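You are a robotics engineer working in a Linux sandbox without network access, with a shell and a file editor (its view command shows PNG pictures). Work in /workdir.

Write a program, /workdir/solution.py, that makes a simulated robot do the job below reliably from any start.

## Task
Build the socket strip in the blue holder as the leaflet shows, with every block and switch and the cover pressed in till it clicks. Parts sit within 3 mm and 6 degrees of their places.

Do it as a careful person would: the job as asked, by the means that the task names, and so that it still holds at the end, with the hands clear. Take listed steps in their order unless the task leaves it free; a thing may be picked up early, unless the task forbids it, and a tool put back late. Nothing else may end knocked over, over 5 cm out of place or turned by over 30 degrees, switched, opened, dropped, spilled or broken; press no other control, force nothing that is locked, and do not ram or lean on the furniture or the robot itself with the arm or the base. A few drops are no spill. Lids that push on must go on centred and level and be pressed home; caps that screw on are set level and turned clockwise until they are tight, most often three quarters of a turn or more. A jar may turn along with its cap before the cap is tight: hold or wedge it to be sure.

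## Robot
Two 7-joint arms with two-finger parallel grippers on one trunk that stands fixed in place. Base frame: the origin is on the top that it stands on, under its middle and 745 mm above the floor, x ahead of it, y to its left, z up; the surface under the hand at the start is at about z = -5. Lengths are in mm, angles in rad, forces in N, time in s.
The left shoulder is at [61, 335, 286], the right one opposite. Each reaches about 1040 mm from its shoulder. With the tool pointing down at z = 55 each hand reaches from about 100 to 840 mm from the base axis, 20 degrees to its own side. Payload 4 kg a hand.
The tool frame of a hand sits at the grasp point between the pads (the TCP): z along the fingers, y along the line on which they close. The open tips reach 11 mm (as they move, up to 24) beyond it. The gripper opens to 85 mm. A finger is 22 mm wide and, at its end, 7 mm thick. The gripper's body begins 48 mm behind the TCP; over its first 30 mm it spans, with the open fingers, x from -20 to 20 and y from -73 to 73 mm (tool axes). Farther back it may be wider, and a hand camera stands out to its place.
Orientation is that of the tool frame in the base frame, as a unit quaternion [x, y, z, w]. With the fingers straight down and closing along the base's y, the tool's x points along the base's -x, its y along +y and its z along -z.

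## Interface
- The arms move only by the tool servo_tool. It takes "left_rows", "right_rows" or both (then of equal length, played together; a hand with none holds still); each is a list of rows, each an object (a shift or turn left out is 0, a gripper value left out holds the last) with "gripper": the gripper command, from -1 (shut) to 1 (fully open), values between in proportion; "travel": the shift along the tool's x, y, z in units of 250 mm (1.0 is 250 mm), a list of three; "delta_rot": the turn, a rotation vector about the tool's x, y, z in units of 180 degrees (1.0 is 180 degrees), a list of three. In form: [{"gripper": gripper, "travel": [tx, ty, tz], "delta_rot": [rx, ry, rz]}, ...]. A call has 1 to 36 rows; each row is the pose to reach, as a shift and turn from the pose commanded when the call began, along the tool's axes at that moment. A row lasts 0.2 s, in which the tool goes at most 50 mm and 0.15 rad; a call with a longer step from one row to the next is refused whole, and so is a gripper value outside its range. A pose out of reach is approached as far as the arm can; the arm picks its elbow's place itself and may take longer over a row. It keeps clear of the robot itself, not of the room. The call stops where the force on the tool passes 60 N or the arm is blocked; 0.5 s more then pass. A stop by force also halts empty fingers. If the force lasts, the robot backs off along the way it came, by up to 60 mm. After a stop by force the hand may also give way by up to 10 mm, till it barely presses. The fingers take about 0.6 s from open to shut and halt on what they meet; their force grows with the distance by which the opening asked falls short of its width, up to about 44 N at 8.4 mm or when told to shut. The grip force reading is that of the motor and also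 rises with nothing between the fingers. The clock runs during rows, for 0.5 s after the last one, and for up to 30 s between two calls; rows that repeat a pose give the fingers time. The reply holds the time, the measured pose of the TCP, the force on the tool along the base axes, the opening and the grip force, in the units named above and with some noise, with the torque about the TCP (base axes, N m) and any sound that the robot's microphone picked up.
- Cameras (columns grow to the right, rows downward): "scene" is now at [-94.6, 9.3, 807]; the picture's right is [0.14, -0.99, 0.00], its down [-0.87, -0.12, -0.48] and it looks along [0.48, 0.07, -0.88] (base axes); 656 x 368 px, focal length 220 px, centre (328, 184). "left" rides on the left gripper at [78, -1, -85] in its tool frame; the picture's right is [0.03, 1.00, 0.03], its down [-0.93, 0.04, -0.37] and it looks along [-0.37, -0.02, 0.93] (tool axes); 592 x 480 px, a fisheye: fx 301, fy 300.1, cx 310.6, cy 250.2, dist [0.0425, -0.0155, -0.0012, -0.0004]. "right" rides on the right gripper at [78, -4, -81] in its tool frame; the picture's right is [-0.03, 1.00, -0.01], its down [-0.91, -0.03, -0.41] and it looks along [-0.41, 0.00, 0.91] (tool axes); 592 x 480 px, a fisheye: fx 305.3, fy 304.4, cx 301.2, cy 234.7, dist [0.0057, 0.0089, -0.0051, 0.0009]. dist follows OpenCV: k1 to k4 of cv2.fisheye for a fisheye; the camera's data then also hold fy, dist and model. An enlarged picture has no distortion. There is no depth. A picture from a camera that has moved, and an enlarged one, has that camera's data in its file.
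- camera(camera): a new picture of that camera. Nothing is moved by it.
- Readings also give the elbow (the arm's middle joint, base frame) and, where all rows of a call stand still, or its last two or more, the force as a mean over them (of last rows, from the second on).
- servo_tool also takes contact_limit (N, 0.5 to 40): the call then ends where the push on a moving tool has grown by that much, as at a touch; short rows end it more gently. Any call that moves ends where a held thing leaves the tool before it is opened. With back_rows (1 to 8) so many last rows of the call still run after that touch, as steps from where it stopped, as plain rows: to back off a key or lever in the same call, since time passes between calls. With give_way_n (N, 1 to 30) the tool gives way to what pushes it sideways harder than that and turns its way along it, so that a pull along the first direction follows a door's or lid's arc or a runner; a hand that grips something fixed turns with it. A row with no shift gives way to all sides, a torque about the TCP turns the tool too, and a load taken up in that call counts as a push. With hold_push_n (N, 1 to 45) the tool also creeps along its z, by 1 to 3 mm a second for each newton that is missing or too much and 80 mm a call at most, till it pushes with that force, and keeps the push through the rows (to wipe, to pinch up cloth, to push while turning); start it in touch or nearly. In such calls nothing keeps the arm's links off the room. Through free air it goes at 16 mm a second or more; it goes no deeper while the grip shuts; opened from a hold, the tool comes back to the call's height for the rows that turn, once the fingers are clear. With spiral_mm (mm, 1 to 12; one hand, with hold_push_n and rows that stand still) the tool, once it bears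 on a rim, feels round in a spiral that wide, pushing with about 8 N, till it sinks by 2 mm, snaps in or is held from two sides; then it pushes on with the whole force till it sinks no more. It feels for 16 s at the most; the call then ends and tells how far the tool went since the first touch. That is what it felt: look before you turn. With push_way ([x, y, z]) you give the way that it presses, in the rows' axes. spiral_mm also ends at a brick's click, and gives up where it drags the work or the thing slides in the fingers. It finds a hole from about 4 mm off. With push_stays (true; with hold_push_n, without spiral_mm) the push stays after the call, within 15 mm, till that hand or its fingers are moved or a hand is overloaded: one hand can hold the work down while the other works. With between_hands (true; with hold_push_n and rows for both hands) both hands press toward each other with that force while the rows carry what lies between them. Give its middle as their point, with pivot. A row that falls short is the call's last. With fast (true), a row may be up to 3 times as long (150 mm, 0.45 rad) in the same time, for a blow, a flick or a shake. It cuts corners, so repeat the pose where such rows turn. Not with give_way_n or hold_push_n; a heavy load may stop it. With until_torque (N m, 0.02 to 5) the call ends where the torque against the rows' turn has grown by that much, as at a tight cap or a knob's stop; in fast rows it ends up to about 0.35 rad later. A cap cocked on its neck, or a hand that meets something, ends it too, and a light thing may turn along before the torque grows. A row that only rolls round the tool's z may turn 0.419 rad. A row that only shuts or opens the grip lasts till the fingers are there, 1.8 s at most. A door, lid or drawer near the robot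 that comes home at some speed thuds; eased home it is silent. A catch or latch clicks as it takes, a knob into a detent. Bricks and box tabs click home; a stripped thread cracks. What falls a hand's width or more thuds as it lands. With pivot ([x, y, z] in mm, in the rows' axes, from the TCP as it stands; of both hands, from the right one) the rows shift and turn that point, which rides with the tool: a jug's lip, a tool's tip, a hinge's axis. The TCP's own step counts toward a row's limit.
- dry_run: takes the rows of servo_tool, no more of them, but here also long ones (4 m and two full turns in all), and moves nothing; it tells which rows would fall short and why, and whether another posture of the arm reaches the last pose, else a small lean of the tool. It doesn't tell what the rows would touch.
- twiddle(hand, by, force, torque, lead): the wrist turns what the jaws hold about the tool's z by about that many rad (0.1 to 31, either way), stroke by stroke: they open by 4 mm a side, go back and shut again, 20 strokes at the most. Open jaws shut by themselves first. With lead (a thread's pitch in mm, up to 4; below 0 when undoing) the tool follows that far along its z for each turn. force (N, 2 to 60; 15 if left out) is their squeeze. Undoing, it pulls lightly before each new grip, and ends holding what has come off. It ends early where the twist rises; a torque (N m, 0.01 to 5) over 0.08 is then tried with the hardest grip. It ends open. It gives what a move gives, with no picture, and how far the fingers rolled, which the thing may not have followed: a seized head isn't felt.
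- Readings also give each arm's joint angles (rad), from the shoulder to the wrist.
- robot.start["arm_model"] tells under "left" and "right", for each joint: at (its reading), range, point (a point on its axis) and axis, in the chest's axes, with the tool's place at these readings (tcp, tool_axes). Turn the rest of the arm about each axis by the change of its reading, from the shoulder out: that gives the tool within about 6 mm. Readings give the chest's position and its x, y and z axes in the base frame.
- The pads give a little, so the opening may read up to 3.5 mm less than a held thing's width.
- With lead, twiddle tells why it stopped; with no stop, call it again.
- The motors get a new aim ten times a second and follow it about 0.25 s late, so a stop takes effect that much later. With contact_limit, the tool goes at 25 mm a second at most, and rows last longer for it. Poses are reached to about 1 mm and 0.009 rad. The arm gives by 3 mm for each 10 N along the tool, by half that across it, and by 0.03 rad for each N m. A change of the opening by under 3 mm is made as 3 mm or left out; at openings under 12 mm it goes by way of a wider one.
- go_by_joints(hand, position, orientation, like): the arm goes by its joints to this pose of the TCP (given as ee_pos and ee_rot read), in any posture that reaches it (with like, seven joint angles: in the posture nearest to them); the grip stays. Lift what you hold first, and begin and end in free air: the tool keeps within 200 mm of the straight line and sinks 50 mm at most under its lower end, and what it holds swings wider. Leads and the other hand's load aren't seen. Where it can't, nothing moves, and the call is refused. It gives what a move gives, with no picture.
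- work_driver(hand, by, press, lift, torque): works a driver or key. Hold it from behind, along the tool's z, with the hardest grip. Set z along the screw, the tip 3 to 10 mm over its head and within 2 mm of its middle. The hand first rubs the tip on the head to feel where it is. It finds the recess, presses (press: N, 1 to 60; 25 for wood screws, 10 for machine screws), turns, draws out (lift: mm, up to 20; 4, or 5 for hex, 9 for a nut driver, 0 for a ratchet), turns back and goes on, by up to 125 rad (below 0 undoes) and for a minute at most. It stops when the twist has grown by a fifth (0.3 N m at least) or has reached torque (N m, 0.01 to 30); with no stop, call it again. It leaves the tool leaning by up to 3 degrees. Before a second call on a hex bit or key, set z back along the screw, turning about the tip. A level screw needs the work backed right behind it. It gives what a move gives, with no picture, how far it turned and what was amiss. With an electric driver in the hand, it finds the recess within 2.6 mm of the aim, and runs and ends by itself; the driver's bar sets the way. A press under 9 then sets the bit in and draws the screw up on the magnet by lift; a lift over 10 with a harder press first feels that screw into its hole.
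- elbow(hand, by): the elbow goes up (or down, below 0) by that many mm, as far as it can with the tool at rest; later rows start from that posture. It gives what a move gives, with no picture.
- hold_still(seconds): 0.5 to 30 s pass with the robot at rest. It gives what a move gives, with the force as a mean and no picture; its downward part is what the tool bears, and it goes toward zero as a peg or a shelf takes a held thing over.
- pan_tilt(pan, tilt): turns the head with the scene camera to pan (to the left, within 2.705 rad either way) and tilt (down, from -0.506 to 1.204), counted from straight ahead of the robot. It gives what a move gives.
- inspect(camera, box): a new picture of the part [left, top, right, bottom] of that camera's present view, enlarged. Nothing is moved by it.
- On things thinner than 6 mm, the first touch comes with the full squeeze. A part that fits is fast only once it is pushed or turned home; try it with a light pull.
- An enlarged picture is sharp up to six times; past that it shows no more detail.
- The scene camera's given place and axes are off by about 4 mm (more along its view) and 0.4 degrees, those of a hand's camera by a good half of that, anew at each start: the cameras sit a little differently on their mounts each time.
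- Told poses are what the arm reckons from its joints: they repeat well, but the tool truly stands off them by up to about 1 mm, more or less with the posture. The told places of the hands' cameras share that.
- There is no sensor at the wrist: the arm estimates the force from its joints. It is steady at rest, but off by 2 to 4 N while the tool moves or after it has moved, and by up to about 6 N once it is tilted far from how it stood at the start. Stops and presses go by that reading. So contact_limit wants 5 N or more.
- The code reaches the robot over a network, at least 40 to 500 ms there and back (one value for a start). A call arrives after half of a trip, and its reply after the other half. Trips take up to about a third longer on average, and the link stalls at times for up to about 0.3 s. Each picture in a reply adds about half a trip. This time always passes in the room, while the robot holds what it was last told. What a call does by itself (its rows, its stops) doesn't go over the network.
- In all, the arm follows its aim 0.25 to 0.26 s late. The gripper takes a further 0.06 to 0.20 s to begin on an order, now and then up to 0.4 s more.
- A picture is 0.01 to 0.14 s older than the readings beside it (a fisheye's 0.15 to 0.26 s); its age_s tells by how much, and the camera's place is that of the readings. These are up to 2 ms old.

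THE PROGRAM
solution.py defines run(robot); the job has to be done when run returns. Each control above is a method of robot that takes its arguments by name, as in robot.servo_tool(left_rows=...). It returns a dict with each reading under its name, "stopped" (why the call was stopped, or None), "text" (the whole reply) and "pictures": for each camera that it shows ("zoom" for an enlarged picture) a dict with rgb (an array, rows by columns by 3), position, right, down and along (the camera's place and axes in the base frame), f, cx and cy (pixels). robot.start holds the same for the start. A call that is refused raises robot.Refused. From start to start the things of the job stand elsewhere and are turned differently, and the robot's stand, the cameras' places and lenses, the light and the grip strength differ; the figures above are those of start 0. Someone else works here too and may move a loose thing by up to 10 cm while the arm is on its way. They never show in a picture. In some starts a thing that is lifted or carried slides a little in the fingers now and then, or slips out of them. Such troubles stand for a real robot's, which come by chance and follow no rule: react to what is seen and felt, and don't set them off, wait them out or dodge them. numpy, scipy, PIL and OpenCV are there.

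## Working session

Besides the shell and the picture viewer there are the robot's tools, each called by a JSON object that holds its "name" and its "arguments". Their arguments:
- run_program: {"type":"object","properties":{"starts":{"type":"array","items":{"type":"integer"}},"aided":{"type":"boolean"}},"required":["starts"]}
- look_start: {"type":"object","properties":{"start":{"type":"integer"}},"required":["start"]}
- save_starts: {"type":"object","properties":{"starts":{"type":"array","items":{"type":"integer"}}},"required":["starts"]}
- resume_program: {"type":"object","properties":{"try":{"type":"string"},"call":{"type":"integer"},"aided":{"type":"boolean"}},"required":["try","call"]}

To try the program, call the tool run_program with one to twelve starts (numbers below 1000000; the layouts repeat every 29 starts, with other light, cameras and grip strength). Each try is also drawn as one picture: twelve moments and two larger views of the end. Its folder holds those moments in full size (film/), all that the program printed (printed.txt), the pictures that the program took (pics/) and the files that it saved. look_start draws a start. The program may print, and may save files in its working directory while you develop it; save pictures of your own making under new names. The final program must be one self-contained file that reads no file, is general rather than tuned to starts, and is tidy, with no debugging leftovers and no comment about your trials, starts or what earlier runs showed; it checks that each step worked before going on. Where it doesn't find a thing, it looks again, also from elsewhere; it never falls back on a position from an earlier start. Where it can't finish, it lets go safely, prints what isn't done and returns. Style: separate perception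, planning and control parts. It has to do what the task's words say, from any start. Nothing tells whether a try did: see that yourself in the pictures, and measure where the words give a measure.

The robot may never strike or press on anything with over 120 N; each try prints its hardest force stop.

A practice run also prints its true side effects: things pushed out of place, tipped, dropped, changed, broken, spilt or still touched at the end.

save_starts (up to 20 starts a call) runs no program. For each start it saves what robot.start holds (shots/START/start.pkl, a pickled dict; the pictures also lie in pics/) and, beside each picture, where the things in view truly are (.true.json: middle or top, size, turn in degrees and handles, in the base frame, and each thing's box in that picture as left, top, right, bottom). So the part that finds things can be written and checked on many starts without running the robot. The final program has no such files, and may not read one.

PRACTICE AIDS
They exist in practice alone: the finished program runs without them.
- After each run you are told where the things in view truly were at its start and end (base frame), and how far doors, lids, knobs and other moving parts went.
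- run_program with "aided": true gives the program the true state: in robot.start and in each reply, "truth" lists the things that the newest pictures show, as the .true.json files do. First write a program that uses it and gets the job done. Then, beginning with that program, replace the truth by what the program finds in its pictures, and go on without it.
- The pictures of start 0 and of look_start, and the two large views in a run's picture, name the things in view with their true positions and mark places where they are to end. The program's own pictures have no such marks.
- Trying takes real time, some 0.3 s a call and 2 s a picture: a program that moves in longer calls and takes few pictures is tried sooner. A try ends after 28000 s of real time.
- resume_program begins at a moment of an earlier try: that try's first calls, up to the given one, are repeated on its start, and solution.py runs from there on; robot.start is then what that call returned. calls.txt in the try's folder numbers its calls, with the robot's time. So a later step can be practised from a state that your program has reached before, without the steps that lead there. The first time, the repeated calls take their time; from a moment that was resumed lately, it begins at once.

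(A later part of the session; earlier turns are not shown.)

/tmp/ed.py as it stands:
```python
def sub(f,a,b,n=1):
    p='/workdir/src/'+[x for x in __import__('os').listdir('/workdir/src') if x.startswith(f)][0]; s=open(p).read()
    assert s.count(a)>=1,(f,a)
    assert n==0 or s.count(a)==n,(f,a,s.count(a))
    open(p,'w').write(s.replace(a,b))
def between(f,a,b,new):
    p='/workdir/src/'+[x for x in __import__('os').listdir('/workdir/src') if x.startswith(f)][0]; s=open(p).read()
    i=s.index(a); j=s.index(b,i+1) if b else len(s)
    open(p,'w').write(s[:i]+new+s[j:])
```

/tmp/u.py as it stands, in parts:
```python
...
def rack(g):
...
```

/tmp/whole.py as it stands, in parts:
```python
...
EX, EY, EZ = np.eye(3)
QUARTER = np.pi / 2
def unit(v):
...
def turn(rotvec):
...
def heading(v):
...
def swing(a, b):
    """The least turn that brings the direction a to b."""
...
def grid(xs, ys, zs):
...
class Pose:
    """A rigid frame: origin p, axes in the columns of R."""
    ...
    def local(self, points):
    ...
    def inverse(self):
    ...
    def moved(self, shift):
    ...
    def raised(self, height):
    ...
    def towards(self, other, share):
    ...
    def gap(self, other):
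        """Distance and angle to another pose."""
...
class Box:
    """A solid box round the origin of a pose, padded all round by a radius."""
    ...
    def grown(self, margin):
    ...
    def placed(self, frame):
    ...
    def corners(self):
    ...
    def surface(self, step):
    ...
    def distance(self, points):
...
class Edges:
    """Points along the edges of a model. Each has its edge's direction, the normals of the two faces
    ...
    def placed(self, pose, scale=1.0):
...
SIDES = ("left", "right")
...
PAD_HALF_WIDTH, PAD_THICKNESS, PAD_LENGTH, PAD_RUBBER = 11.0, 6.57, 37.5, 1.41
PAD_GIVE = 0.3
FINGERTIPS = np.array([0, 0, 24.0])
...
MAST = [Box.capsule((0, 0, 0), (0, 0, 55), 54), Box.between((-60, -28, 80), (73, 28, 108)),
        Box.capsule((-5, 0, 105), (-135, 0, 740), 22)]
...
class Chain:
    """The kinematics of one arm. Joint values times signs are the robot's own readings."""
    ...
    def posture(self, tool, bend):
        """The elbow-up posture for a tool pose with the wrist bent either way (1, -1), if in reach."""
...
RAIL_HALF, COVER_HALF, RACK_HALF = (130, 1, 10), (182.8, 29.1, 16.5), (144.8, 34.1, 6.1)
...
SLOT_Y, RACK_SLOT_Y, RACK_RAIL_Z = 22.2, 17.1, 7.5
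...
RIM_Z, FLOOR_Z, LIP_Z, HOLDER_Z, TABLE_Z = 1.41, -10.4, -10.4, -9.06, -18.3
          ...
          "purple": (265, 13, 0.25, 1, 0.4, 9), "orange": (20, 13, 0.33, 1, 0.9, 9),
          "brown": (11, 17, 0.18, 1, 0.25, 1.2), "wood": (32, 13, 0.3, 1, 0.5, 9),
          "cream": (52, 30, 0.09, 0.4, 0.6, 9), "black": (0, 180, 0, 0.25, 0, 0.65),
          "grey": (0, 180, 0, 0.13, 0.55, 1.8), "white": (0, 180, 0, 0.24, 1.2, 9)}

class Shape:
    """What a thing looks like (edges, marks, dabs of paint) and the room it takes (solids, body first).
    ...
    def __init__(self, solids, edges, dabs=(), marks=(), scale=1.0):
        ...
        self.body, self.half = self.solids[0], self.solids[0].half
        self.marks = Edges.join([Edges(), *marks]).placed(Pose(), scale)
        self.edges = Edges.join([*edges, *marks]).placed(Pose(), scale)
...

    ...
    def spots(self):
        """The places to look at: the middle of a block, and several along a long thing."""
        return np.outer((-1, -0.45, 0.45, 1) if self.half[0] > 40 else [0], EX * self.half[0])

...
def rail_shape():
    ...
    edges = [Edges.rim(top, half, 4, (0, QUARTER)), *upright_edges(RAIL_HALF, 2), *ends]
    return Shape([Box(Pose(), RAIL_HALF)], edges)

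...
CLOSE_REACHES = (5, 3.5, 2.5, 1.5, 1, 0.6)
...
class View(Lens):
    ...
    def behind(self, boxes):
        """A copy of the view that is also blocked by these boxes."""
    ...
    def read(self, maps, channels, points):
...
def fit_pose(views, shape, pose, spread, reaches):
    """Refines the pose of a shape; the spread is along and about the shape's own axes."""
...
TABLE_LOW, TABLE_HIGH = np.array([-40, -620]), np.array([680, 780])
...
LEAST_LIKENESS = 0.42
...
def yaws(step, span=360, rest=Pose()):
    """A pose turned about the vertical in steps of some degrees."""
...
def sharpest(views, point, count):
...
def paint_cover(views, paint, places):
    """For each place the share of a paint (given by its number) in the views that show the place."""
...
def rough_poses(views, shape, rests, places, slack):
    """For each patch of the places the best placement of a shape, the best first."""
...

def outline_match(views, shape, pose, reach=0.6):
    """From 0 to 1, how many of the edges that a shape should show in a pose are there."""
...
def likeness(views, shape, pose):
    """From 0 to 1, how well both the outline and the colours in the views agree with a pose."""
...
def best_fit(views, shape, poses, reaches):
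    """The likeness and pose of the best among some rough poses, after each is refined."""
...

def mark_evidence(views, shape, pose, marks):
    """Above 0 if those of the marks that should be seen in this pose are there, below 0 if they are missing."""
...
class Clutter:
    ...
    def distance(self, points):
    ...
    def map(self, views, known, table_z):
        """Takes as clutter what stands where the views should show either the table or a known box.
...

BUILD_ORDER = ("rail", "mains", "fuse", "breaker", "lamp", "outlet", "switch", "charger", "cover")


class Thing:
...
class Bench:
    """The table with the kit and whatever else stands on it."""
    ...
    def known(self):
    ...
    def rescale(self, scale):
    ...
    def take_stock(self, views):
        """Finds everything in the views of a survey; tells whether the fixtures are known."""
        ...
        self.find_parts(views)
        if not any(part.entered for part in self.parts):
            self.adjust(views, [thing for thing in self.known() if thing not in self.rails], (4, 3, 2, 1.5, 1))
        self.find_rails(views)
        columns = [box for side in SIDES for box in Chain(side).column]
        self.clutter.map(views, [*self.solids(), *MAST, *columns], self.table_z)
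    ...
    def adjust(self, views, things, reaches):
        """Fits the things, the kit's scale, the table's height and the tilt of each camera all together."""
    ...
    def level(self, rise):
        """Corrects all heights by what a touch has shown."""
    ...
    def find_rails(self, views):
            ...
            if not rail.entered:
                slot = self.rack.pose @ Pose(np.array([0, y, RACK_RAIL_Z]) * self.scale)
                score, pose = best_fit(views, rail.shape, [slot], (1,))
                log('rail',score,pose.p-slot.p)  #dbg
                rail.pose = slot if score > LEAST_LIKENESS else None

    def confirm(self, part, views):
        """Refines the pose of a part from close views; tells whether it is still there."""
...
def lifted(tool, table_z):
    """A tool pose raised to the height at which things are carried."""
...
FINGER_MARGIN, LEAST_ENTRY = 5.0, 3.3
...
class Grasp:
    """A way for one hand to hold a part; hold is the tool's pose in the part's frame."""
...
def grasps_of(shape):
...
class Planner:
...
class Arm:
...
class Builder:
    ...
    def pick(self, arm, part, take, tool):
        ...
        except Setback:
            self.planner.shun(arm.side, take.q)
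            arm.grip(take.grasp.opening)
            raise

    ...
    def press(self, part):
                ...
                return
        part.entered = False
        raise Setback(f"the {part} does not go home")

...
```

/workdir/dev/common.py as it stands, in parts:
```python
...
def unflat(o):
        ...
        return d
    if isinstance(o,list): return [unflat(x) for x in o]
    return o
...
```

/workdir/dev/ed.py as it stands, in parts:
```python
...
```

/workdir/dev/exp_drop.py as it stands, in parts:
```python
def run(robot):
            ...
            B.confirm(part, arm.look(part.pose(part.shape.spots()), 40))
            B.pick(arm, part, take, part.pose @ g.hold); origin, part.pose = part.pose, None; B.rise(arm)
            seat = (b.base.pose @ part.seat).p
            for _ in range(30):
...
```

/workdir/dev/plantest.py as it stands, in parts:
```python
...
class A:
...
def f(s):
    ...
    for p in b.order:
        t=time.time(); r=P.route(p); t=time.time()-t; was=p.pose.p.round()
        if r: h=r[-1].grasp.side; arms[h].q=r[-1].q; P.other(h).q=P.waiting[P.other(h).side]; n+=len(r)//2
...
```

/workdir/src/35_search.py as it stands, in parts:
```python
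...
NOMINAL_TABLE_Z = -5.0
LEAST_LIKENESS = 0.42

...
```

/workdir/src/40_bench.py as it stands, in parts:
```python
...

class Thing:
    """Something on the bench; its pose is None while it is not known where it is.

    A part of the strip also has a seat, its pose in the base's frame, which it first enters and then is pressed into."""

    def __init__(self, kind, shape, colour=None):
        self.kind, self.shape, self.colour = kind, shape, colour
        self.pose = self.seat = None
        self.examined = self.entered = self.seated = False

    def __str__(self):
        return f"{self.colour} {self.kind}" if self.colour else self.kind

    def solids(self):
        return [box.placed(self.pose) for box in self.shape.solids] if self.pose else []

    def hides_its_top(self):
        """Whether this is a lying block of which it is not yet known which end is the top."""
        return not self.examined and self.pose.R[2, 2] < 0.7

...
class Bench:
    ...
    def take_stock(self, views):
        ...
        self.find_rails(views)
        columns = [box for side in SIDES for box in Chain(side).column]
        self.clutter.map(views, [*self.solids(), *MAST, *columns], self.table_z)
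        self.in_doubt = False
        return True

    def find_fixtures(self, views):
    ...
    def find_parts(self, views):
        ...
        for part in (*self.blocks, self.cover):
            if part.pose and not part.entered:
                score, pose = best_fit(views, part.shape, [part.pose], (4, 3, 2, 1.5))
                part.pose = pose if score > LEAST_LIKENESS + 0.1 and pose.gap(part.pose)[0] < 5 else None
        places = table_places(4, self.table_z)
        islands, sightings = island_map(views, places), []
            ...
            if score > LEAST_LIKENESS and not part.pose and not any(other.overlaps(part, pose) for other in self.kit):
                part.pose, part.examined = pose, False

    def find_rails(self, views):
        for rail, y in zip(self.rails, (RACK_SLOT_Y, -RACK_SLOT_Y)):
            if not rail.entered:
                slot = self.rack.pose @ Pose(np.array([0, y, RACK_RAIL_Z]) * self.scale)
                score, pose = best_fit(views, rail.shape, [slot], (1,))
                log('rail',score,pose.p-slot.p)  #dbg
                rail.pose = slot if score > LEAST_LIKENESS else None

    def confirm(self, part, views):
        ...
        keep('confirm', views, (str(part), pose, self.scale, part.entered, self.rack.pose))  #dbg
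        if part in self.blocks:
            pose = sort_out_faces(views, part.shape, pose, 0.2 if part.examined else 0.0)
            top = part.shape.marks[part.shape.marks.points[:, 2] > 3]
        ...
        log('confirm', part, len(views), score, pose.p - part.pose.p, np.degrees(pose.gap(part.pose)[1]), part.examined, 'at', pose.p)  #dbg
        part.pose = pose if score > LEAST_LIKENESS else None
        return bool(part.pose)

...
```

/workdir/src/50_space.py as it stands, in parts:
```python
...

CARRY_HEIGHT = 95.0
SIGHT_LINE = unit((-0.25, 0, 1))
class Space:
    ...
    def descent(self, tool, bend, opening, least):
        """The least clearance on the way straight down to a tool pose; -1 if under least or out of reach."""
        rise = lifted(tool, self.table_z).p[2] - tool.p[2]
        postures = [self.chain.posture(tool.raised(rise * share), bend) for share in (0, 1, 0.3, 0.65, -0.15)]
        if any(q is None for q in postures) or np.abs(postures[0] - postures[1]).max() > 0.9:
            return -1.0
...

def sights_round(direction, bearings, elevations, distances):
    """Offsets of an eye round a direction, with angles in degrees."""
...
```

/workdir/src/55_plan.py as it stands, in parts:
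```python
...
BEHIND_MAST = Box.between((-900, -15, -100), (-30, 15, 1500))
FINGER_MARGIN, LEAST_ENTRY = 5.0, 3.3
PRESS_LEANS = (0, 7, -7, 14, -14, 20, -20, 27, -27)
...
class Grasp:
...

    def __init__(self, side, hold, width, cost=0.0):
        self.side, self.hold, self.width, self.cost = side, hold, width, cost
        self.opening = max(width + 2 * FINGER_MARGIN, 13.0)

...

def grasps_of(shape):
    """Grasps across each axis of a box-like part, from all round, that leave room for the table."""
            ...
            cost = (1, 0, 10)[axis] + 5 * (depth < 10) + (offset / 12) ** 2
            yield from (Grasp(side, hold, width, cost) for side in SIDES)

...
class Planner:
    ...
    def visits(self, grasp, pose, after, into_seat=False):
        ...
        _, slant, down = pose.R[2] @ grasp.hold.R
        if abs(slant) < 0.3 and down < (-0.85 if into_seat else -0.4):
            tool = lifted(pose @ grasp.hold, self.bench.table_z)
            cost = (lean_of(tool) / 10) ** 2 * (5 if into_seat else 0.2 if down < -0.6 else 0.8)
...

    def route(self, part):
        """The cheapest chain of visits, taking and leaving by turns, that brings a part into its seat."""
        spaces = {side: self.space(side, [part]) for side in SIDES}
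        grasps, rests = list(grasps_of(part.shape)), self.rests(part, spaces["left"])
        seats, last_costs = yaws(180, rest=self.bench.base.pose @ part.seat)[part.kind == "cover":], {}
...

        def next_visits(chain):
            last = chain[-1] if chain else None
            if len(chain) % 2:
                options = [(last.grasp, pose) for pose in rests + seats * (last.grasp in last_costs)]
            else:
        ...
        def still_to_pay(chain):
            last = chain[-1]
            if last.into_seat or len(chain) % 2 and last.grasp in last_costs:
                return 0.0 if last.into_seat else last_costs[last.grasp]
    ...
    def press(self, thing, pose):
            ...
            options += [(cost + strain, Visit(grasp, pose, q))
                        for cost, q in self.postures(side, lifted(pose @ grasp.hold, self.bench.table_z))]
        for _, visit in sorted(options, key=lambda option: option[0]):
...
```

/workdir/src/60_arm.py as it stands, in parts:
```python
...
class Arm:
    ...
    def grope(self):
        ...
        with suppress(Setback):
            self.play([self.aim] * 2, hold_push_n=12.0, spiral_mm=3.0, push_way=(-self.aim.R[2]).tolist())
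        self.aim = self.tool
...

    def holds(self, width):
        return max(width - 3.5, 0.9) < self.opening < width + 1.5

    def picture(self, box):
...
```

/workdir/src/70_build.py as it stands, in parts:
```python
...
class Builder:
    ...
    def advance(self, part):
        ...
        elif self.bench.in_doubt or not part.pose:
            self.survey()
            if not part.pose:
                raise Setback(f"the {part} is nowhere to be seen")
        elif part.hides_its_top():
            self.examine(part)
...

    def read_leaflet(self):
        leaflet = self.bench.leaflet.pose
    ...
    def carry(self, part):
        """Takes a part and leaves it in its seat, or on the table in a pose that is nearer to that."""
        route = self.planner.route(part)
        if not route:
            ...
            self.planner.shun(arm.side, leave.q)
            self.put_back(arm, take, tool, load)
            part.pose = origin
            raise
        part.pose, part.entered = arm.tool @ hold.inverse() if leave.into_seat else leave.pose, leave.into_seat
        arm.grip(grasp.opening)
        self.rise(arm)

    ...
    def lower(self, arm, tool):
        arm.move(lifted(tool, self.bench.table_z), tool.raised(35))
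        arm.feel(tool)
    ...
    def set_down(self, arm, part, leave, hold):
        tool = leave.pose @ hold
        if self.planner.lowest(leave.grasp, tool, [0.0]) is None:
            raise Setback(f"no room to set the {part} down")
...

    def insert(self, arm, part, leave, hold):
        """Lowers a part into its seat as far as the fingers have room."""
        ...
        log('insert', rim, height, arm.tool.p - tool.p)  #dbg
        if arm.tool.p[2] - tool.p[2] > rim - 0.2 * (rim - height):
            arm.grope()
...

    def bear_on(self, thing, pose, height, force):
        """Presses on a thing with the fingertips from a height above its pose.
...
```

View /tmp/m.png

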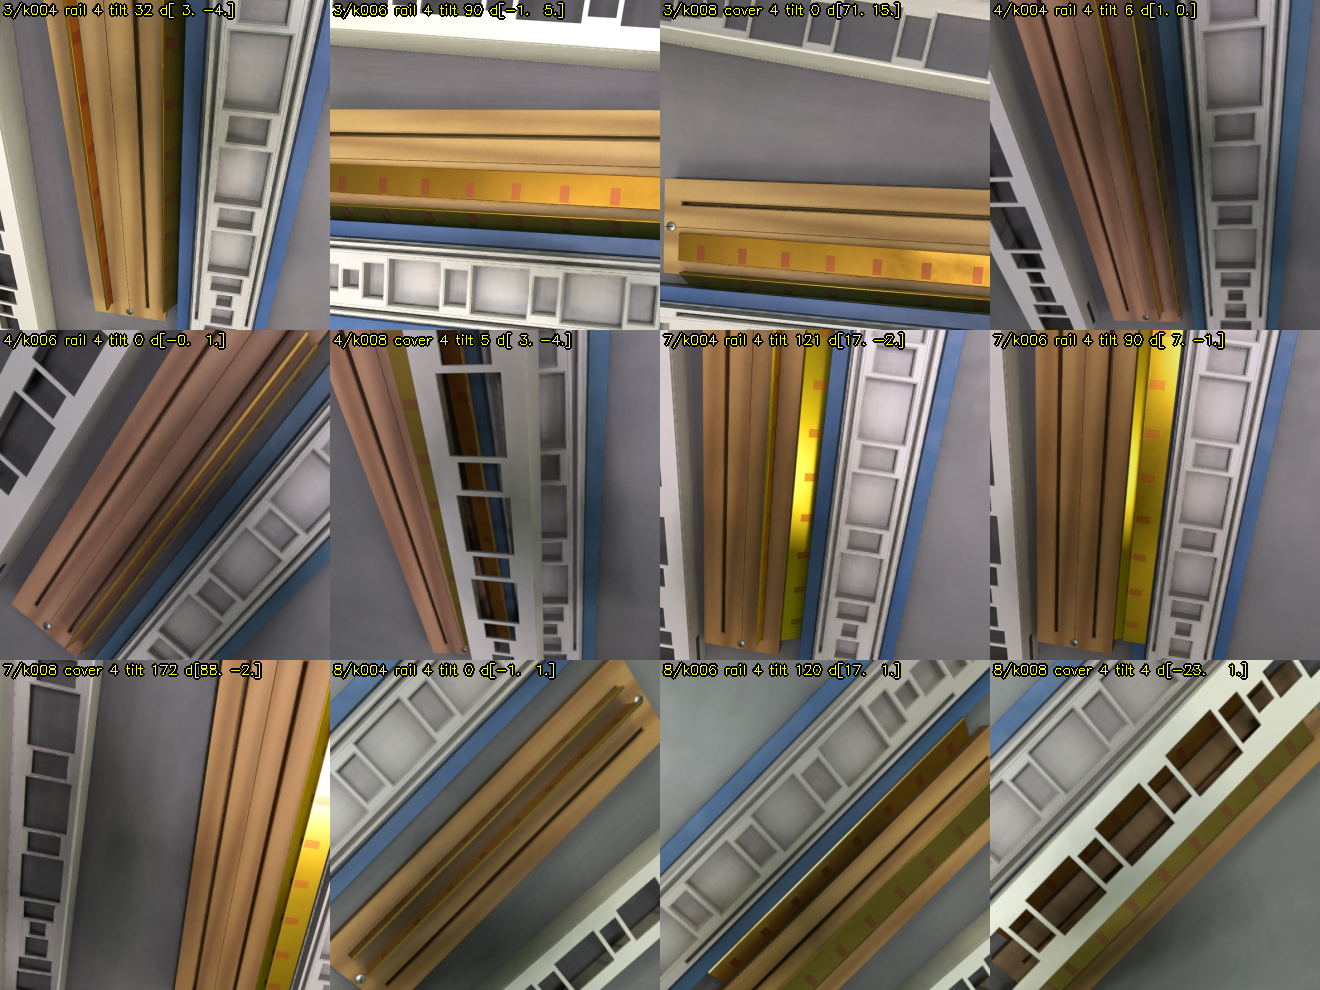

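```bash
cd /workdir && cat > /tmp/e.py <<'E'
exec(open('/workdir/dev/ed.py').read())
sub('15','PAD_GIVE = 0.3','PAD_GIVE = 1.2')
sub('20','''"wood": (32, 13, 0.3, 1, 0.5, 9),
''','''"wood": (32, 13, 0.3, 1, 0.5, 9),
          "brass": (50, 12, 0.6, 1, 0.1, 9),
''')
sub('20','''    return Shape([Box(Pose(), RAIL_HALF)], edges)''','''    dabs = [((x, side, z), EY * side, "brass") for x, side, z in product(np.linspace(-124, 124, 9), (1, -1), (7, -5))]
    return Shape([Box(Pose(), RAIL_HALF)], edges, dabs)''')
sub('20','''        self.marks = Edges.join''','''        self.long = self.half[0] > 40
        self.marks = Edges.join''')
sub('20','if self.half[0] > 40 else','if self.long else',2)
sub('35','''def outline_match(''','''def fit_free(views, shape, pose, reaches):
    """Refines the pose of a thing that may lie at any angle."""
    radii = np.sqrt(shape.half @ shape.half - shape.half ** 2)
    return fit_pose(views, shape, pose, reaches[0] / np.array([1, 1, 1, *radii]), reaches)[0]


def outline_match(''')
sub('35','''def mark_evidence(''','''def tumbles(shape, last):
    """Ways in which a fallen thing may lie, in groups that differ in their yaw; a long one keeps near its last heading."""
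    if shape.long:
        return [yaws(2, 24, Pose(R=turn(EZ * heading(last.R[:, 0])) @ turn(EY * pitch) @ turn(EX * roll)))
                for pitch, roll in product((0, 0.04, -0.04), np.radians(range(-90, 90, 15)))]
    ups = unit(np.tan(Box(Pose(), (2, 2, 2)).surface(1) * np.pi / 8) + 1e-6 * EX)
    return [yaws(15, rest=Pose(R=swing(up, EZ))) for up in ups[ups @ (1, 0.01, 0) > 0]]


def stray_sighting(views, shape, last, places):
    """Likeness and pose of a fallen thing whose middle is at one of some places."""
    if not shape.long:
        places = places[sum(paint_cover(views, paint, places) for paint in set(shape.dabs[:, 6])) > 0.5]
    fits = [(-1.0, None)]
    for rests in tumbles(shape, last):
        for pose in rough_poses(views, shape, rests, places, 3)[:2]:
            pose = fit_free(views, shape, pose, CLOSE_REACHES)
            fits.append((likeness(views, shape, pose), pose))
    log('strays', len(places), sorted([round(float(s), 2) for s, _ in fits])[::-1][:8])  #dbg
    return max(fits, key=lambda fit: fit[0])


def mark_evidence(''')
sub('40','''    def confirm(self, part''','''    def find_stray(self, part, views, spot):
        """Searches close views round a spot for a part that may lie on or against other things."""
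        solids = self.solids()
        views = [view.behind(box.grown(-2) for box in solids) for view in views]
        places = grid(*[np.arange(v - SEARCH_RADIUS, v + SEARCH_RADIUS, 4) for v in spot[:2]],
                      self.table_z + np.arange(2, 60, 5)).reshape(-1, 3)
        gaps = np.min([places[:, 2] - self.table_z, *(box.distance(places) for box in solids)], 0)
        places = places[(gaps > part.shape.half.min() - 12) & (gaps > -2) & (gaps < part.shape.half.min() + 16)]
        score, pose = stray_sighting(views, part.shape, part.last_pose, places)
        log('stray', part, len(views), score, pose and pose.p, pose and pose.R[2])  #dbg
        return score, pose

    def confirm(self, part''')
sub('40','''"charger", "cover")
''','''"charger", "cover")
SEARCH_RADIUS = 100.0
''')
E
python /tmp/e.py; cat > dev/straytest.py <<'E'
exec(open('/workdir/dev/common.py').read())
def bench_of(d):
    b=Bench(); b.rescale(d['scale']); b.table_z=d['table_z']; b.touched=True
    for t,(p,s,*f) in zip([b.leaflet]+b.kit,d['things']): t.pose,t.seat=p,s; t.examined,t.entered,t.seated=f
    return b
LOG=[]
def log(*a): LOG.append(a)
def one(f):
    d=U(f); n,spot,bd=d['extra']; b=bench_of(bd); V=d['views']; b.level(.9)
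    for v in V: v.depths=v.depths.astype(np.float32)
    part=[p for p in b.parts if str(p)==n and not p.pose][0]; part.last_pose=Pose(spot,b.base.pose.R)
    t0=time.time(); score,pose=b.find_stray(part,V,spot)
    t=min([t for t in d['truth'] if (part.colour or part.kind)+' ' in t['name']+' '],key=lambda t:np.linalg.norm(t['centre']-(pose.p if pose else spot)))
    print(f[23:29],n,len(V),f'{time.time()-t0:.0f}s',LOG[-2][1],LOG[-2][2][:5],pose and (pose.p-t['centre']).round(1),'tilt',pose and round(np.degrees(np.arccos(pose.R[2,2]))),t['tilt'],'off',round(np.linalg.norm((t['centre']-spot)[:2])),flush=True)
    return overlay(V[0],part.shape,pose) if pose else img(V[0])
if __name__=='__main__':
    fs=sorted(glob.glob(f'/workdir/runs/027_start[{sys.argv[1]}]/k*drop.pkl'))
    mont(pmap(one,fs),5,sc=.5,names=[f[23:29] for f in fs])
E
timeout 570 python dev/straytest.py 56
```

```text
multiprocessing.pool.RemoteTraceback: 
"""
Traceback (most recent call last):
  File "/workdir/dev/straytest.py", line 9, in one
    d=U(f); n,spot,bd=d['extra']; b=bench_of(bd); V=d['views']; b.level(.9)
                                                                ~~~~~~~^^^^
  File "/tmp/whole.py", line 1204, in level
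    thing.pose = thing.pose.raised(rise)
                 ^^^^^^^^^^^^^^^^^
AttributeError: 'dict' object has no attribute 'raised'
"""

The above exception was the direct cause of the following exception:

Traceback (most recent call last):
  File "/workdir/dev/straytest.py", line 18, in <module>
    mont(pmap(one,fs),5,sc=.5,names=[f[23:29] for f in fs])
         ~~~~^^^^^^^^
  File "<string>", line 63, in pmap
AttributeError: 'dict' object has no attribute 'raised'
```

```bash
cd /workdir && sed -i 's/if isinstance(o,list): return/if isinstance(o,(list,tuple)): return/' dev/common.py && timeout 570 python dev/straytest.py 56 2>&1 | tail -20
```

```text
5/k043 green switch 4 7s 536 [0.31, 0.29, 0.27, 0.27, 0.26] [-117.5  168.1   16.7] tilt 20 90 off 156
5/k041 blue switch 4 8s 1379 [0.67, 0.67, 0.67, 0.67, 0.67] [-1.6  0.5  0.1] tilt 90 90 off 43
5/k045 yellow switch 4 8s 2324 [0.73, 0.73, 0.73, 0.73, 0.73] [-1.8  0.3  0.1] tilt 89 90 off 35
5/k047 breaker 4 20s 9013 [0.72, 0.72, 0.72, 0.71, 0.71] [ 0.3 -0.9 -0.2] tilt 89 90 off 2
5/k049 outlet 4 12s 3500 [0.58, 0.51, 0.45, 0.45, 0.45] [-1.2  0.4 -0.3] tilt 89 90 off 105
5/k051 mains 4 8s 1073 [0.74, 0.74, 0.73, 0.73, 0.71] [ 0.1 -0.4  0.2] tilt 180 0 off 51
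5/k053 cover 4 12s 13997 [0.68, 0.68, 0.68, 0.68, 0.68] [0.3 0.  0.4] tilt 33 33 off 13
6/k036 lamp 3 5s 2187 [0.66, 0.66, 0.65, 0.65, 0.65] [-0.7 -0.5  0.6] tilt 96 90 off 26
6/k038 blue switch 3 10s 4387 [0.81, 0.8, 0.8, 0.8, 0.8] [1.5 1.2 1.9] tilt 90 90 off 63
6/k040 outlet 4 12s 3567 [0.69, 0.68, 0.6, 0.59, 0.58] [-0.4 -0.2  1.8] tilt 90 90 off 78
6/k042 fuse 4 6s 588 [0.83, 0.83, 0.83, 0.83, 0.83] [ 0.2 -0.7 -1.1] tilt 65 65 off 60
6/k046 yellow switch 4 7s 1272 [0.66, 0.62, 0.62, 0.62, 0.62] [-1.7  2.  -0. ] tilt 93 90 off 39
6/k044 outlet 4 13s 4391 [0.66, 0.59, 0.53, 0.52, 0.51] [ 0.1 -0.  -0.2] tilt 90 90 off 57
6/k048 cover 4 12s 15863 [0.38, 0.24, 0.24, 0.23, 0.23] [ 18.7  67.3 -29.5] tilt 5 0 off 81
```

```bash
cd /workdir && timeout 570 python dev/straytest.py 3478 2>&1 | tail -20 | sort
```

```text
3/k004 rail 4 10s 14027 [0.91, 0.83, 0.83, 0.83, 0.79] [-0.4 -0.6  1.1] tilt 19 32 off 5
3/k006 rail 4 10s 13990 [0.87, 0.87, 0.82, 0.82, 0.81] [ 0.3 -0.8 -0.7] tilt 13 32 off 24
3/k008 cover 4 11s 14462 [0.61, 0.58, 0.57, 0.56, 0.56] [-167.9   -9.6   26.7] tilt 46 0 off 72
4/k004 rail 4 9s 12951 [0.66, 0.66, 0.52, 0.52, 0.52] [-0.5 -0.2  1. ] tilt 4 6 off 1
4/k006 rail 4 8s 12278 [0.55, 0.5, 0.47, 0.47, 0.44] [ 1.   0.4 -8.8] tilt 1 6 off 9
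4/k008 cover 4 12s 14900 [0.57, 0.57, 0.57, 0.57, 0.57] [-1.2  0.7  1.2] tilt 5 5 off 5
7/k004 rail 4 11s 14291 [0.91, 0.91, 0.91, 0.91, 0.91] [ 1.  -0.1  0.5] tilt 50 121 off 18
7/k006 rail 4 11s 13546 [0.85, 0.85, 0.85, 0.83, 0.83] [ 2.4  1.1 -1.3] tilt 39 121 off 16
7/k008 cover 4 12s 14422 [0.69, 0.65, 0.64, 0.64, 0.63] [  6.3  -1.7 -28.7] tilt 16 172 off 88
8/k004 rail 4 9s 12879 [0.74, 0.73, 0.72, 0.71, 0.7] [ 2.7 -0.9 -0.7] tilt 16 0 off 1
8/k006 rail 4 8s 11195 [0.91, 0.91, 0.88, 0.88, 0.88] [ 0.7 -0.5 -0.6] tilt 59 120 off 17
8/k008 cover 4 12s 15503 [0.63, 0.63, 0.63, 0.63, 0.63] [ 0.6 -0.3 -0.5] tilt 4 4 off 23
```

```bash
cd /workdir && cat > /tmp/e.py <<'E'
exec(open('/workdir/dev/ed.py').read())
# search
between('35','    fits = [(-1.0, None)]\n    for rests in tumbles','def mark_evidence','''    fits = [(-1.0, -1.0, None)]
    for rests in tumbles(shape, last):
        for pose in rough_poses(views, shape, rests, places, 3)[:2]:
            pose = fit_free(views, shape, pose, CLOSE_REACHES)
            score = likeness(views, shape, pose)
            if shape.body.placed(pose).corners()[:, 2].min() > floor - 4:
                fits.append((score + 0.3 * mark_evidence(views, shape, pose, shape.marks), score, pose))
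    log('strays', len(places), sorted([round(float(s[0]), 2) for s in fits])[::-1][:8])  #dbg
    return max(fits, key=lambda fit: fit[0])[1:]


''')
sub('35','def stray_sighting(views, shape, last, places):','def stray_sighting(views, shape, last, places, floor):')
# bench
between('40','class Thing:','    def __str__','''class Thing:
    """Something on the bench; its pose is None while it is not known where it is.

    A part of the strip also has a seat, its pose in the base's frame, which it first enters and then is pressed into.
    A stray part has fallen, and may lie at any angle."""

    def __init__(self, kind, shape, colour=None):
        self.kind, self.shape, self.colour = kind, shape, colour
        self.seat, self.seated = None, False
        self.lose(Pose((*(TABLE_LOW + TABLE_HIGH) / 2, 0), turn(EZ * QUARTER)))

    def lose(self, last_pose):
        """Forgets how the thing lies; leads are the spots round which to search for it, the likeliest first."""
        self.pose, self.last_pose = None, last_pose
        self.examined = self.entered = self.stray = False
        steps = sorted(product(range(-2, 3), repeat=2), key=np.linalg.norm)[:-4]
        self.leads = list(last_pose.p[:2] + 1.5 * SEARCH_RADIUS * np.array(steps))

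''')
sub('40','return not self.examined and self.pose.R[2, 2] < 0.7','return not (self.examined or self.stray) and self.pose.R[2, 2] < 0.7')
sub('40','''        columns = [box for side in SIDES for box in Chain(side).column]
        self.clutter.map(views, [*self.solids(), *MAST, *columns], self.table_z)
        self.in_doubt = False
        return True
''','''        self.map_clutter(views)
        self.in_doubt = False
        return True

    def map_clutter(self, views):
        columns = [box for side in SIDES for box in Chain(side).column]
        self.clutter.map(views, [*self.solids(), *MAST, *columns], self.table_z)
''')
sub('40','''            if part.pose and not part.entered:
''','''            if part.pose and not (part.entered or part.stray):
''')
sub('40','''                part.pose = pose if score > LEAST_LIKENESS + 0.1 and pose.gap(part.pose)[0] < 5 else None
''','''                part.update(pose, score > GOOD_LIKENESS and pose.gap(part.pose)[0] < 5)
''')
sub('40','''    def __str__(self):''','''    def update(self, pose, seen):
        if seen:
            self.pose = pose
        elif self.pose:
            self.lose(self.pose)

    def __str__(self):''')
sub('35','LEAST_LIKENESS = 0.42','LEAST_LIKENESS, GOOD_LIKENESS = 0.42, 0.5')
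sub('40','part.pose, part.examined = pose, False','part.pose = pose')
sub('40','''            if not rail.entered:
''','''            if not (rail.entered or rail.stray):
''')
sub('40','rail.pose = slot if score > LEAST_LIKENESS else None','rail.update(slot, score > LEAST_LIKENESS)')
between('40','    def find_stray(','    def confirm(self','''    def find_stray(self, part, views, spot):
        """Searches close views round a spot for a part that may lie on or against other things."""
        solids, thinnest = self.solids(), part.shape.half.min()
        views = [view.behind(box.grown(-2) for box in solids) for view in views]
        heights = self.table_z + np.arange(2, 60, 5)
        places = grid(*[np.arange(v - SEARCH_RADIUS, v + SEARCH_RADIUS, 4) for v in spot[:2]], heights).reshape(-1, 3)
        gaps = np.min([places[:, 2] - self.table_z, *(box.distance(places) for box in solids)], 0)
        places = places[(gaps > max(-2, thinnest - 12)) & (gaps < thinnest + 16)]
        score, pose = stray_sighting(views, part.shape, part.last_pose, places, self.table_z)
        log('stray', part, len(views), score, pose and pose.p, pose and pose.R[2])  #dbg
        if score > GOOD_LIKENESS and all(pose.gap(other.pose)[0] > min(thinnest, 6) for other in self.known()):
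            part.pose, part.stray = pose, True
            part.entered = self.has_entered(part)

    def has_entered(self, part):
        """Whether a part stands upright with its whole foot in its seat."""
        offset = (self.base.pose @ part.seat).inverse() @ part.pose
        foot = np.sort(self.base.pose.local(part.shape.body.placed(part.pose).corners())[:, 2])[:4]
        askew = min(abs(offset.R[0, 0]), offset.R[2, 2]) < np.cos(0.2)
        return not askew and np.abs(offset.p[:2]).max() < 4 and foot.max() < RIM_Z * self.scale

''')
sub('40','''        if part in self.blocks:
            pose = sort_out''','''        if part.stray:
            pose = fit_free(views, part.shape, pose, CLOSE_REACHES[2:])
        elif part in self.blocks:
            pose = sort_out''')
sub('40','''        part.pose = pose if score > LEAST_LIKENESS else None
''','''        part.update(pose, score > LEAST_LIKENESS)
''')
# space
between('50','        """The least clearance on the way straight down','        if any(q is None','''        """The least clearance on the way down to a tool pose; -1 if under least or out of reach."""
        poses = (tool, overhead(tool, self.table_z), tool.towards(poised(tool), 0.5), poised(tool), tool.raised(-10))
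        postures = [self.chain.posture(pose, bend) for pose in poses]
''')
sub('50','''def sights_round(''','''def poised(tool):
    """Where the hand stands before it closes in on a tool pose along the plane of its pads."""
    way = EZ - tool.R[:, 1] * tool.R[2, 1]
    return tool.moved(way * CLOSING_IN / way[2])


def overhead(tool, table_z):
    """Where the way down to a tool pose begins."""
    return lifted(poised(tool), table_z)


def sights_round(''')
sub('50','CARRY_HEIGHT = 95.0','CARRY_HEIGHT, CLOSING_IN = 95.0, 35.0')
# plan
sub('55','FINGER_MARGIN, LEAST_ENTRY = 5.0, 3.3','FINGER_MARGIN, TIGHT_MARGIN, LEAST_ENTRY = 5.0, 2.5, 3.3')
sub('55','width, cost=0.0):','width, cost=0.0, margin=FINGER_MARGIN):')
sub('55','self.opening = max(width + 2 * FINGER_MARGIN, 13.0)','self.opening = max(width, 3.0) + 2 * margin')
sub('55','def grasps_of(shape):','def grasps_of(shape, margin):')
sub('55','Grasp(side, hold, width, cost) for side','Grasp(side, hold, width, cost, margin) for side')
sub('55','if abs(slant) < 0.3 and','if abs(slant) < 0.65 and')
sub('55','tool = lifted(pose @ grasp.hold,','tool = overhead(pose @ grasp.hold,')
sub('55','self.postures(side, lifted(pose @ grasp.hold,','self.postures(side, overhead(pose @ grasp.hold,')
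sub('55','''    def route(self, part):
        """The cheapest chain of visits, taking and leaving by turns, that brings a part into its seat."""''','''    def route(self, part, margin):
        """The cheapest chain of visits, taking and leaving by turns, that brings a part into its seat.

        A stray block is first set down on the table, where it can be told which end is its top."""''')
sub('55','list(grasps_of(part.shape))','list(grasps_of(part.shape, margin))')
sub('55','''        def next_visits(chain):''','''        def may_finish(chain):
            return chain[-1].grasp in last_costs and not (len(chain) == 1 and part.stray and rests)

        def next_visits(chain):''')
sub('55','seats * (last.grasp in last_costs)]','seats * may_finish(chain)]')
sub('55','len(chain) % 2 and last.grasp in last_costs:','len(chain) % 2 and may_finish(chain):')
# build
sub('70','''            self.survey()
            if not part.pose:
                raise Setback(f"the {part} is nowhere to be seen")
''','''            self.survey()
            self.search(part)
''')
sub('70','''    def read_leaflet(self):''','''    def search(self, part):
        """Follows the leads to a lost part with close looks, and also notes what it has knocked aside."""
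        while not part.pose:
            if not part.leads:
                raise Setback(f"the {part} is nowhere to be seen")
            spot, views = np.array([*part.leads.pop(0), self.bench.table_z + 20]), []
            for way in yaws(90):
                with suppress(Setback):
                    views += self.look_from(spot, sights_round(way(EX + EY), (0, 25, -25), (60, 72), (280, 340)), SEARCH_RADIUS)
            keep('drop', views, (str(part), spot, self.bench))  #dbg
            near = [other for other in self.bench.parts if np.linalg.norm(other.last_pose.p - spot) < SEARCH_RADIUS]
            for thing in dict.fromkeys([part, *near]):
                if len(views) > 1 and not thing.pose:
                    self.bench.find_stray(thing, views, spot)
            if part.pose:
                self.bench.map_clutter(self.views)

    def read_leaflet(self):''')
sub('70','route = self.planner.route(part)','route = self.planner.route(part, FINGER_MARGIN) or self.planner.route(part, TIGHT_MARGIN)')
sub('70','''        origin, part.pose = part.pose, None
''','''        origin, part.pose = part.pose, None
''')
sub('70','''            self.put_back(arm, take, tool, load)
            part.pose = origin
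            raise
''','''            last_pose = arm.tool @ grasp.hold.inverse()
            if self.put_back(arm, take, tool, load):
                part.pose = origin
            else:
                part.lose(last_pose)
            raise
''')
sub('70','''leave.pose, leave.into_seat
''','''leave.pose, leave.into_seat
        part.stray = False
''')
sub('70','arm.move(lifted(tool, self.bench.table_z), tool.raised(35))','arm.move(overhead(tool, self.bench.table_z), poised(tool))')
between('70','        if self.planner.lowest(leave.grasp, tool, [0.0])','    def insert','''        height = self.planner.lowest(leave.grasp, tool, np.arange(0, 5, 0.5))
        if height is None:
            raise Setback(f"no room to set the {part} down")
        self.lower(arm, tool.raised(height + 3))
        arm.move(tool.raised(height - 0.5), pace=2.0)

''')
between('70','        if arm.tool.p[2] - tool.p[2] > rim - 0.2','    def bear_on','''        inside = tool.p[2] + (height + 1.2 if part.shape.long else rim - 0.2 * (rim - height))
        if arm.tool.p[2] > inside:
            arm.grope()
            log('groped', arm.tool.p - tool.p)  #dbg
        if arm.tool.p[2] > inside:
            raise Setback(f"the {part} does not go in")

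    def put_back(self, arm, take, tool, load):
        """Returns what is still in the fingers to where it was taken, else lets go low; tells whether it is back."""
        back = False
        arm.grip(0)
        with suppress(Setback):
            self.rise(arm)
            if not arm.is_empty():
                self.steer(arm, take.q, load)
                self.lower(arm, tool)
                back = True
        with suppress(Setback):
            if not arm.is_empty() and arm.tool.p[2] > tool.p[2] + CLOSING_IN:
                arm.feel(arm.aim.raised(self.bench.table_z + 12 - arm.aim(FINGERTIPS)[2]))
        arm.grip(max(take.grasp.opening, arm.opening + 6))
        return back

''')
sub('60','''    def holds(self, width):
        return max(width - 3.5, 0.9) < self.opening < width + 1.5
''','''    def is_empty(self):
        return self.opening < 0.9

    def holds(self, width):
        return not self.is_empty() and width - 3.5 < self.opening < width + 1.5
''')
sub('60','spiral_mm=3.0','spiral_mm=4.5')
E
python /tmp/e.py; sed -i 's/P.route(p)/(P.route(p,5.) or P.route(p,2.5))/' dev/plantest.py dev/waytest.py
cat > /tmp/a.py <<'E'
exec(open('/workdir/dev/straytest.py').read().split("def one")[0])
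def f(f):
    d=U(f); b=bench_of(d['extra']); V=d['views']
    for v in V: v.depths=v.depths.astype(np.float32)
    if not b.base.pose: b=Bench(); b.take_stock(V)
    else: b.level(.9)
    T=np.array([t['centre'] for t in d['truth'] if 'rail' in t['name']]+[[0,0,0]]); o=[]
    for y in (RACK_SLOT_Y,-RACK_SLOT_Y):
        slot=b.rack.pose@Pose(np.array([0,y,RACK_RAIL_Z])*b.scale); sh=b.rails[0].shape; s,pose=best_fit(V,sh,[slot],(1,)); m=outline_match(sharpest(V,slot.p,5),sh,pose)
        o.append((int(np.linalg.norm(T-slot.p,axis=1).min()<8),round(float(s),2),round(float(m),2),round(float((s/m-.2)/.8),2)))
    print(f[18:33],o,flush=True)
pmap(f,[x for r in sorted(glob.glob('/workdir/runs/027_*')+glob.glob('/workdir/runs/022_start[19]*')) for x in sorted(glob.glob(r+'/k*survey.pkl'))[:2]])
E
timeout 570 python /tmp/a.py | sort
```

```text
start1/k001surv [(1, 0.58, 0.96, 0.5), (1, 0.57, 0.95, 0.5)]
start1/k001surv [(1, 0.58, 0.96, 0.5), (1, 0.57, 0.95, 0.5)]
start1/k006surv [(0, 0.54, 0.9, 0.5), (1, 0.58, 0.97, 0.5)]
start1/k006surv [(0, 0.56, 0.93, 0.5), (1, 0.58, 0.96, 0.5)]
start10/k001sur [(1, 0.49, 0.94, 0.4), (1, 0.48, 0.93, 0.4)]
start10/k052sur [(0, 0.18, 0.83, 0.03), (0, 0.19, 0.85, 0.03)]
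start11/k001sur [(1, 0.75, 0.94, 0.74), (1, 0.68, 0.96, 0.64)]
start11/k011sur [(0, 0.45, 0.78, 0.47), (0, 0.43, 0.88, 0.36)]
start2/k001surv [(1, 0.7, 0.96, 0.66), (1, 0.54, 0.93, 0.48)]
start2/k011surv [(0, 0.33, 0.9, 0.21), (0, 0.33, 0.87, 0.23)]
start3/k001surv [(1, 0.58, 0.97, 0.5), (1, 0.43, 0.96, 0.31)]
start4/k001surv [(1, 0.35, 0.92, 0.22), (1, 0.57, 0.95, 0.5)]
start5/k001surv [(1, 0.54, 0.93, 0.47), (1, 0.63, 0.96, 0.56)]
start5/k022surv [(0, 0.41, 0.64, 0.55), (0, 0.5, 0.79, 0.54)]
start6/k001surv [(1, 0.57, 0.94, 0.5), (1, 0.57, 0.95, 0.5)]
start7/k001surv [(1, 0.75, 0.97, 0.72), (1, 0.58, 0.97, 0.5)]
start8/k001surv [(1, 0.58, 0.96, 0.5), (1, 0.57, 0.96, 0.5)]
start9/k001surv [(1, 0.89, 0.93, 0.94), (1, 0.57, 0.95, 0.5)]
start9/k065surv [(0, 0.78, 0.89, 0.85), (0, 0.77, 0.86, 0.86)]
```

```bash
cd /workdir && cat > /tmp/e.py <<'E'
exec(open('/workdir/dev/ed.py').read())
sub('40','''        if not any(part.entered for part in self.parts):
            self.adjust(views, [thing for thing in self.known() if thing not in self.rails], (4, 3, 2, 1.5, 1))
        self.find_rails(views)
''','''        if not self.order:
            self.adjust(views, [thing for thing in self.known() if thing not in self.rails], (4, 3, 2, 1.5, 1))
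            self.find_rails(views)
''')
between('40','            if not (rail.entered or rail.stray):','    def find_stray','''            slot = self.rack.pose @ Pose(np.array([0, y, RACK_RAIL_Z]) * self.scale)
            rail.update(slot, outline_match(sharpest(views, slot.p, 5), rail.shape, slot) > LEAST_LIKENESS)

''')
sub('70','''            self.planner.shun(arm.side, take.q)
''','''            self.planner.shun(arm.side, take.q)
            part.lose(part.pose)
''')
sub('70','''        part.entered = False
''','''        part.lose(seat)
''')
E
python /tmp/e.py; cat > /tmp/e.py <<'E'
s=open('/workdir/dev/straytest.py').read()
s=s.replace("exec(open('/workdir/dev/common.py').read())","exec(open('/workdir/dev/plantest.py').read().split('def f(s)')[0])")
s=s.replace("score,pose=b.find_stray(part,V,spot)","""b.find_stray(part,V,spot); pose=part.pose; L=LOG[-2]; r=''
    if pose:
        b0,_,arms=load(int(f.split('start')[1].split('/')[0])); b.clutter=b0.clutter; P=Planner(b,arms); r=[short(P.route(part,m)) for m in (5,2.5)]""")
s=s.replace("LOG[-2][1],LOG[-2][2][:5]","L[2][:2],r,part.entered")
open('/workdir/dev/straytest.py','w').write(s)
E
python /tmp/e.py; python dev/mkbench.py | cut -c1-20,80-200 | tr '\n' ' '; timeout 400 python dev/straytest.py 345678 2>&1 | tail -30 | sort
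```

```text
0 True 23 [271. 382.38 [] 1 True 26 [173. 422.32 [] 2 True 27 [264. 381.26 [] 3 True 25 [272. 375.21 [] 5 True 21 [262. 112.27 [] 4 True 26 [244. 269.02 [] 6 True 24 [179. 296.03 [] 7 True 22 [247. 170.37 [] 8 True 27 [227. 255.46 [] 9 True 27 [237. 231.27 [] 11 True 23 [269. 181012 [] 10 True 24 [283. 384935 [] 3/k004 rail 4 17s [0.91, 0.83] ['NONE', 'NONE'] False [-0.4 -0.6  1.1] tilt 19 32 off 5
3/k006 rail 4 17s [0.87, 0.87] ['NONE', 'NONE'] False [ 0.3 -0.8 -0.7] tilt 13 32 off 24
3/k008 cover 4 15s [0.59, 0.56] ['NONE', 'NONE'] False [-167.9   -9.6   26.7] tilt 46 0 off 72
4/k004 rail 4 18s [0.66, 0.66] ['NONE', 'NONE'] False [-0.5 -0.2  1. ] tilt 4 6 off 1
4/k006 rail 4 10s [0.44, 0.43]  False None tilt None 0 off 1
4/k008 cover 4 18s [0.77, 0.77] ['R5>0', 'R5>0'] False [-1.2  0.7  1.2] tilt 5 5 off 5
5/k041 blue switch 4 12s [0.85, 0.85] ['L27>27L40>50L0>0', 'L27>27L40>50L0>0'] False [-1.6  0.5  0.1] tilt 90 90 off 43
5/k043 green switch 4 8s [0.4, 0.35]  False None tilt None 90 off 156
5/k045 yellow switch 4 12s [0.91, 0.91] ['NONE', 'NONE'] False [-1.8  0.3  0.1] tilt 89 90 off 35
5/k047 breaker 4 23s [0.88, 0.88] ['R39>50R10>10', 'R39>50R10>10'] False [ 0.3 -0.9 -0.2] tilt 89 90 off 2
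5/k049 outlet 4 15s [0.63, 0.46] ['L39>50L0>0', 'L39>50L0>0'] False [-1.2  0.4 -0.3] tilt 89 90 off 105
5/k051 mains 4 10s [0.86, 0.86] ['R10>10R0>0', 'R10>10R0>0'] False [ 0.1 -0.4  0.2] tilt 0 0 off 51
5/k053 cover 4 21s [0.86, 0.86] ['NONE', 'NONE'] False [0.3 0.  0.4] tilt 33 33 off 13
6/k036 lamp 3 6s [0.8, 0.8] ['NONE', 'NONE'] False [-0.7 -0.1  0.6] tilt 87 90 off 26
6/k038 blue switch 3 13s [0.98, 0.97] ['NONE', 'NONE'] False [1.5 1.2 1.9] tilt 90 90 off 63
6/k040 outlet 4 15s [0.83, 0.83] ['R40>50R0>0', 'R40>50R0>0'] False [-0.4 -0.2  1.8] tilt 90 90 off 78
6/k042 fuse 4 8s [0.97, 0.96] ['R15>50R27>27', 'R15>50R27>27'] False [ 0.2 -0.6 -1.3] tilt 65 65 off 60
6/k044 outlet 4 15s [0.71, 0.64] ['R45>40R10>10', 'R45>40R10>10'] False [ 0.5 -1.4  0.3] tilt 85 90 off 99
6/k046 yellow switch 4 9s [0.84, 0.8] ['R43>50R10>10', 'R43>50R10>10'] False [-1.7  2.  -0. ] tilt 93 90 off 39
6/k048 cover 4 12s [0.17, 0.13]  False None tilt None 0 off 81
7/k004 rail 4 17s [0.91, 0.91] ['NONE', 'NONE'] False [ 1.  -0.1  0.5] tilt 50 121 off 18
7/k006 rail 4 17s [0.85, 0.83] ['NONE', 'NONE'] False [-0.9 -0.6  4.4] tilt 92 121 off 16
7/k008 cover 4 13s [0.12, 0.12]  False None tilt None 172 off 88
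8/k004 rail 4 14s [0.74, 0.73] ['NONE', 'NONE'] False [ 2.7 -0.9 -0.7] tilt 16 0 off 1
8/k006 rail 4 13s [0.91, 0.91] ['NONE', 'NONE'] False [ 0.7 -0.5 -0.6] tilt 59 120 off 17
8/k008 cover 4 15s [0.84, 0.84] ['R4>0', 'R4>0'] False [ 0.6 -0.3 -0.5] tilt 4 4 off 23
```

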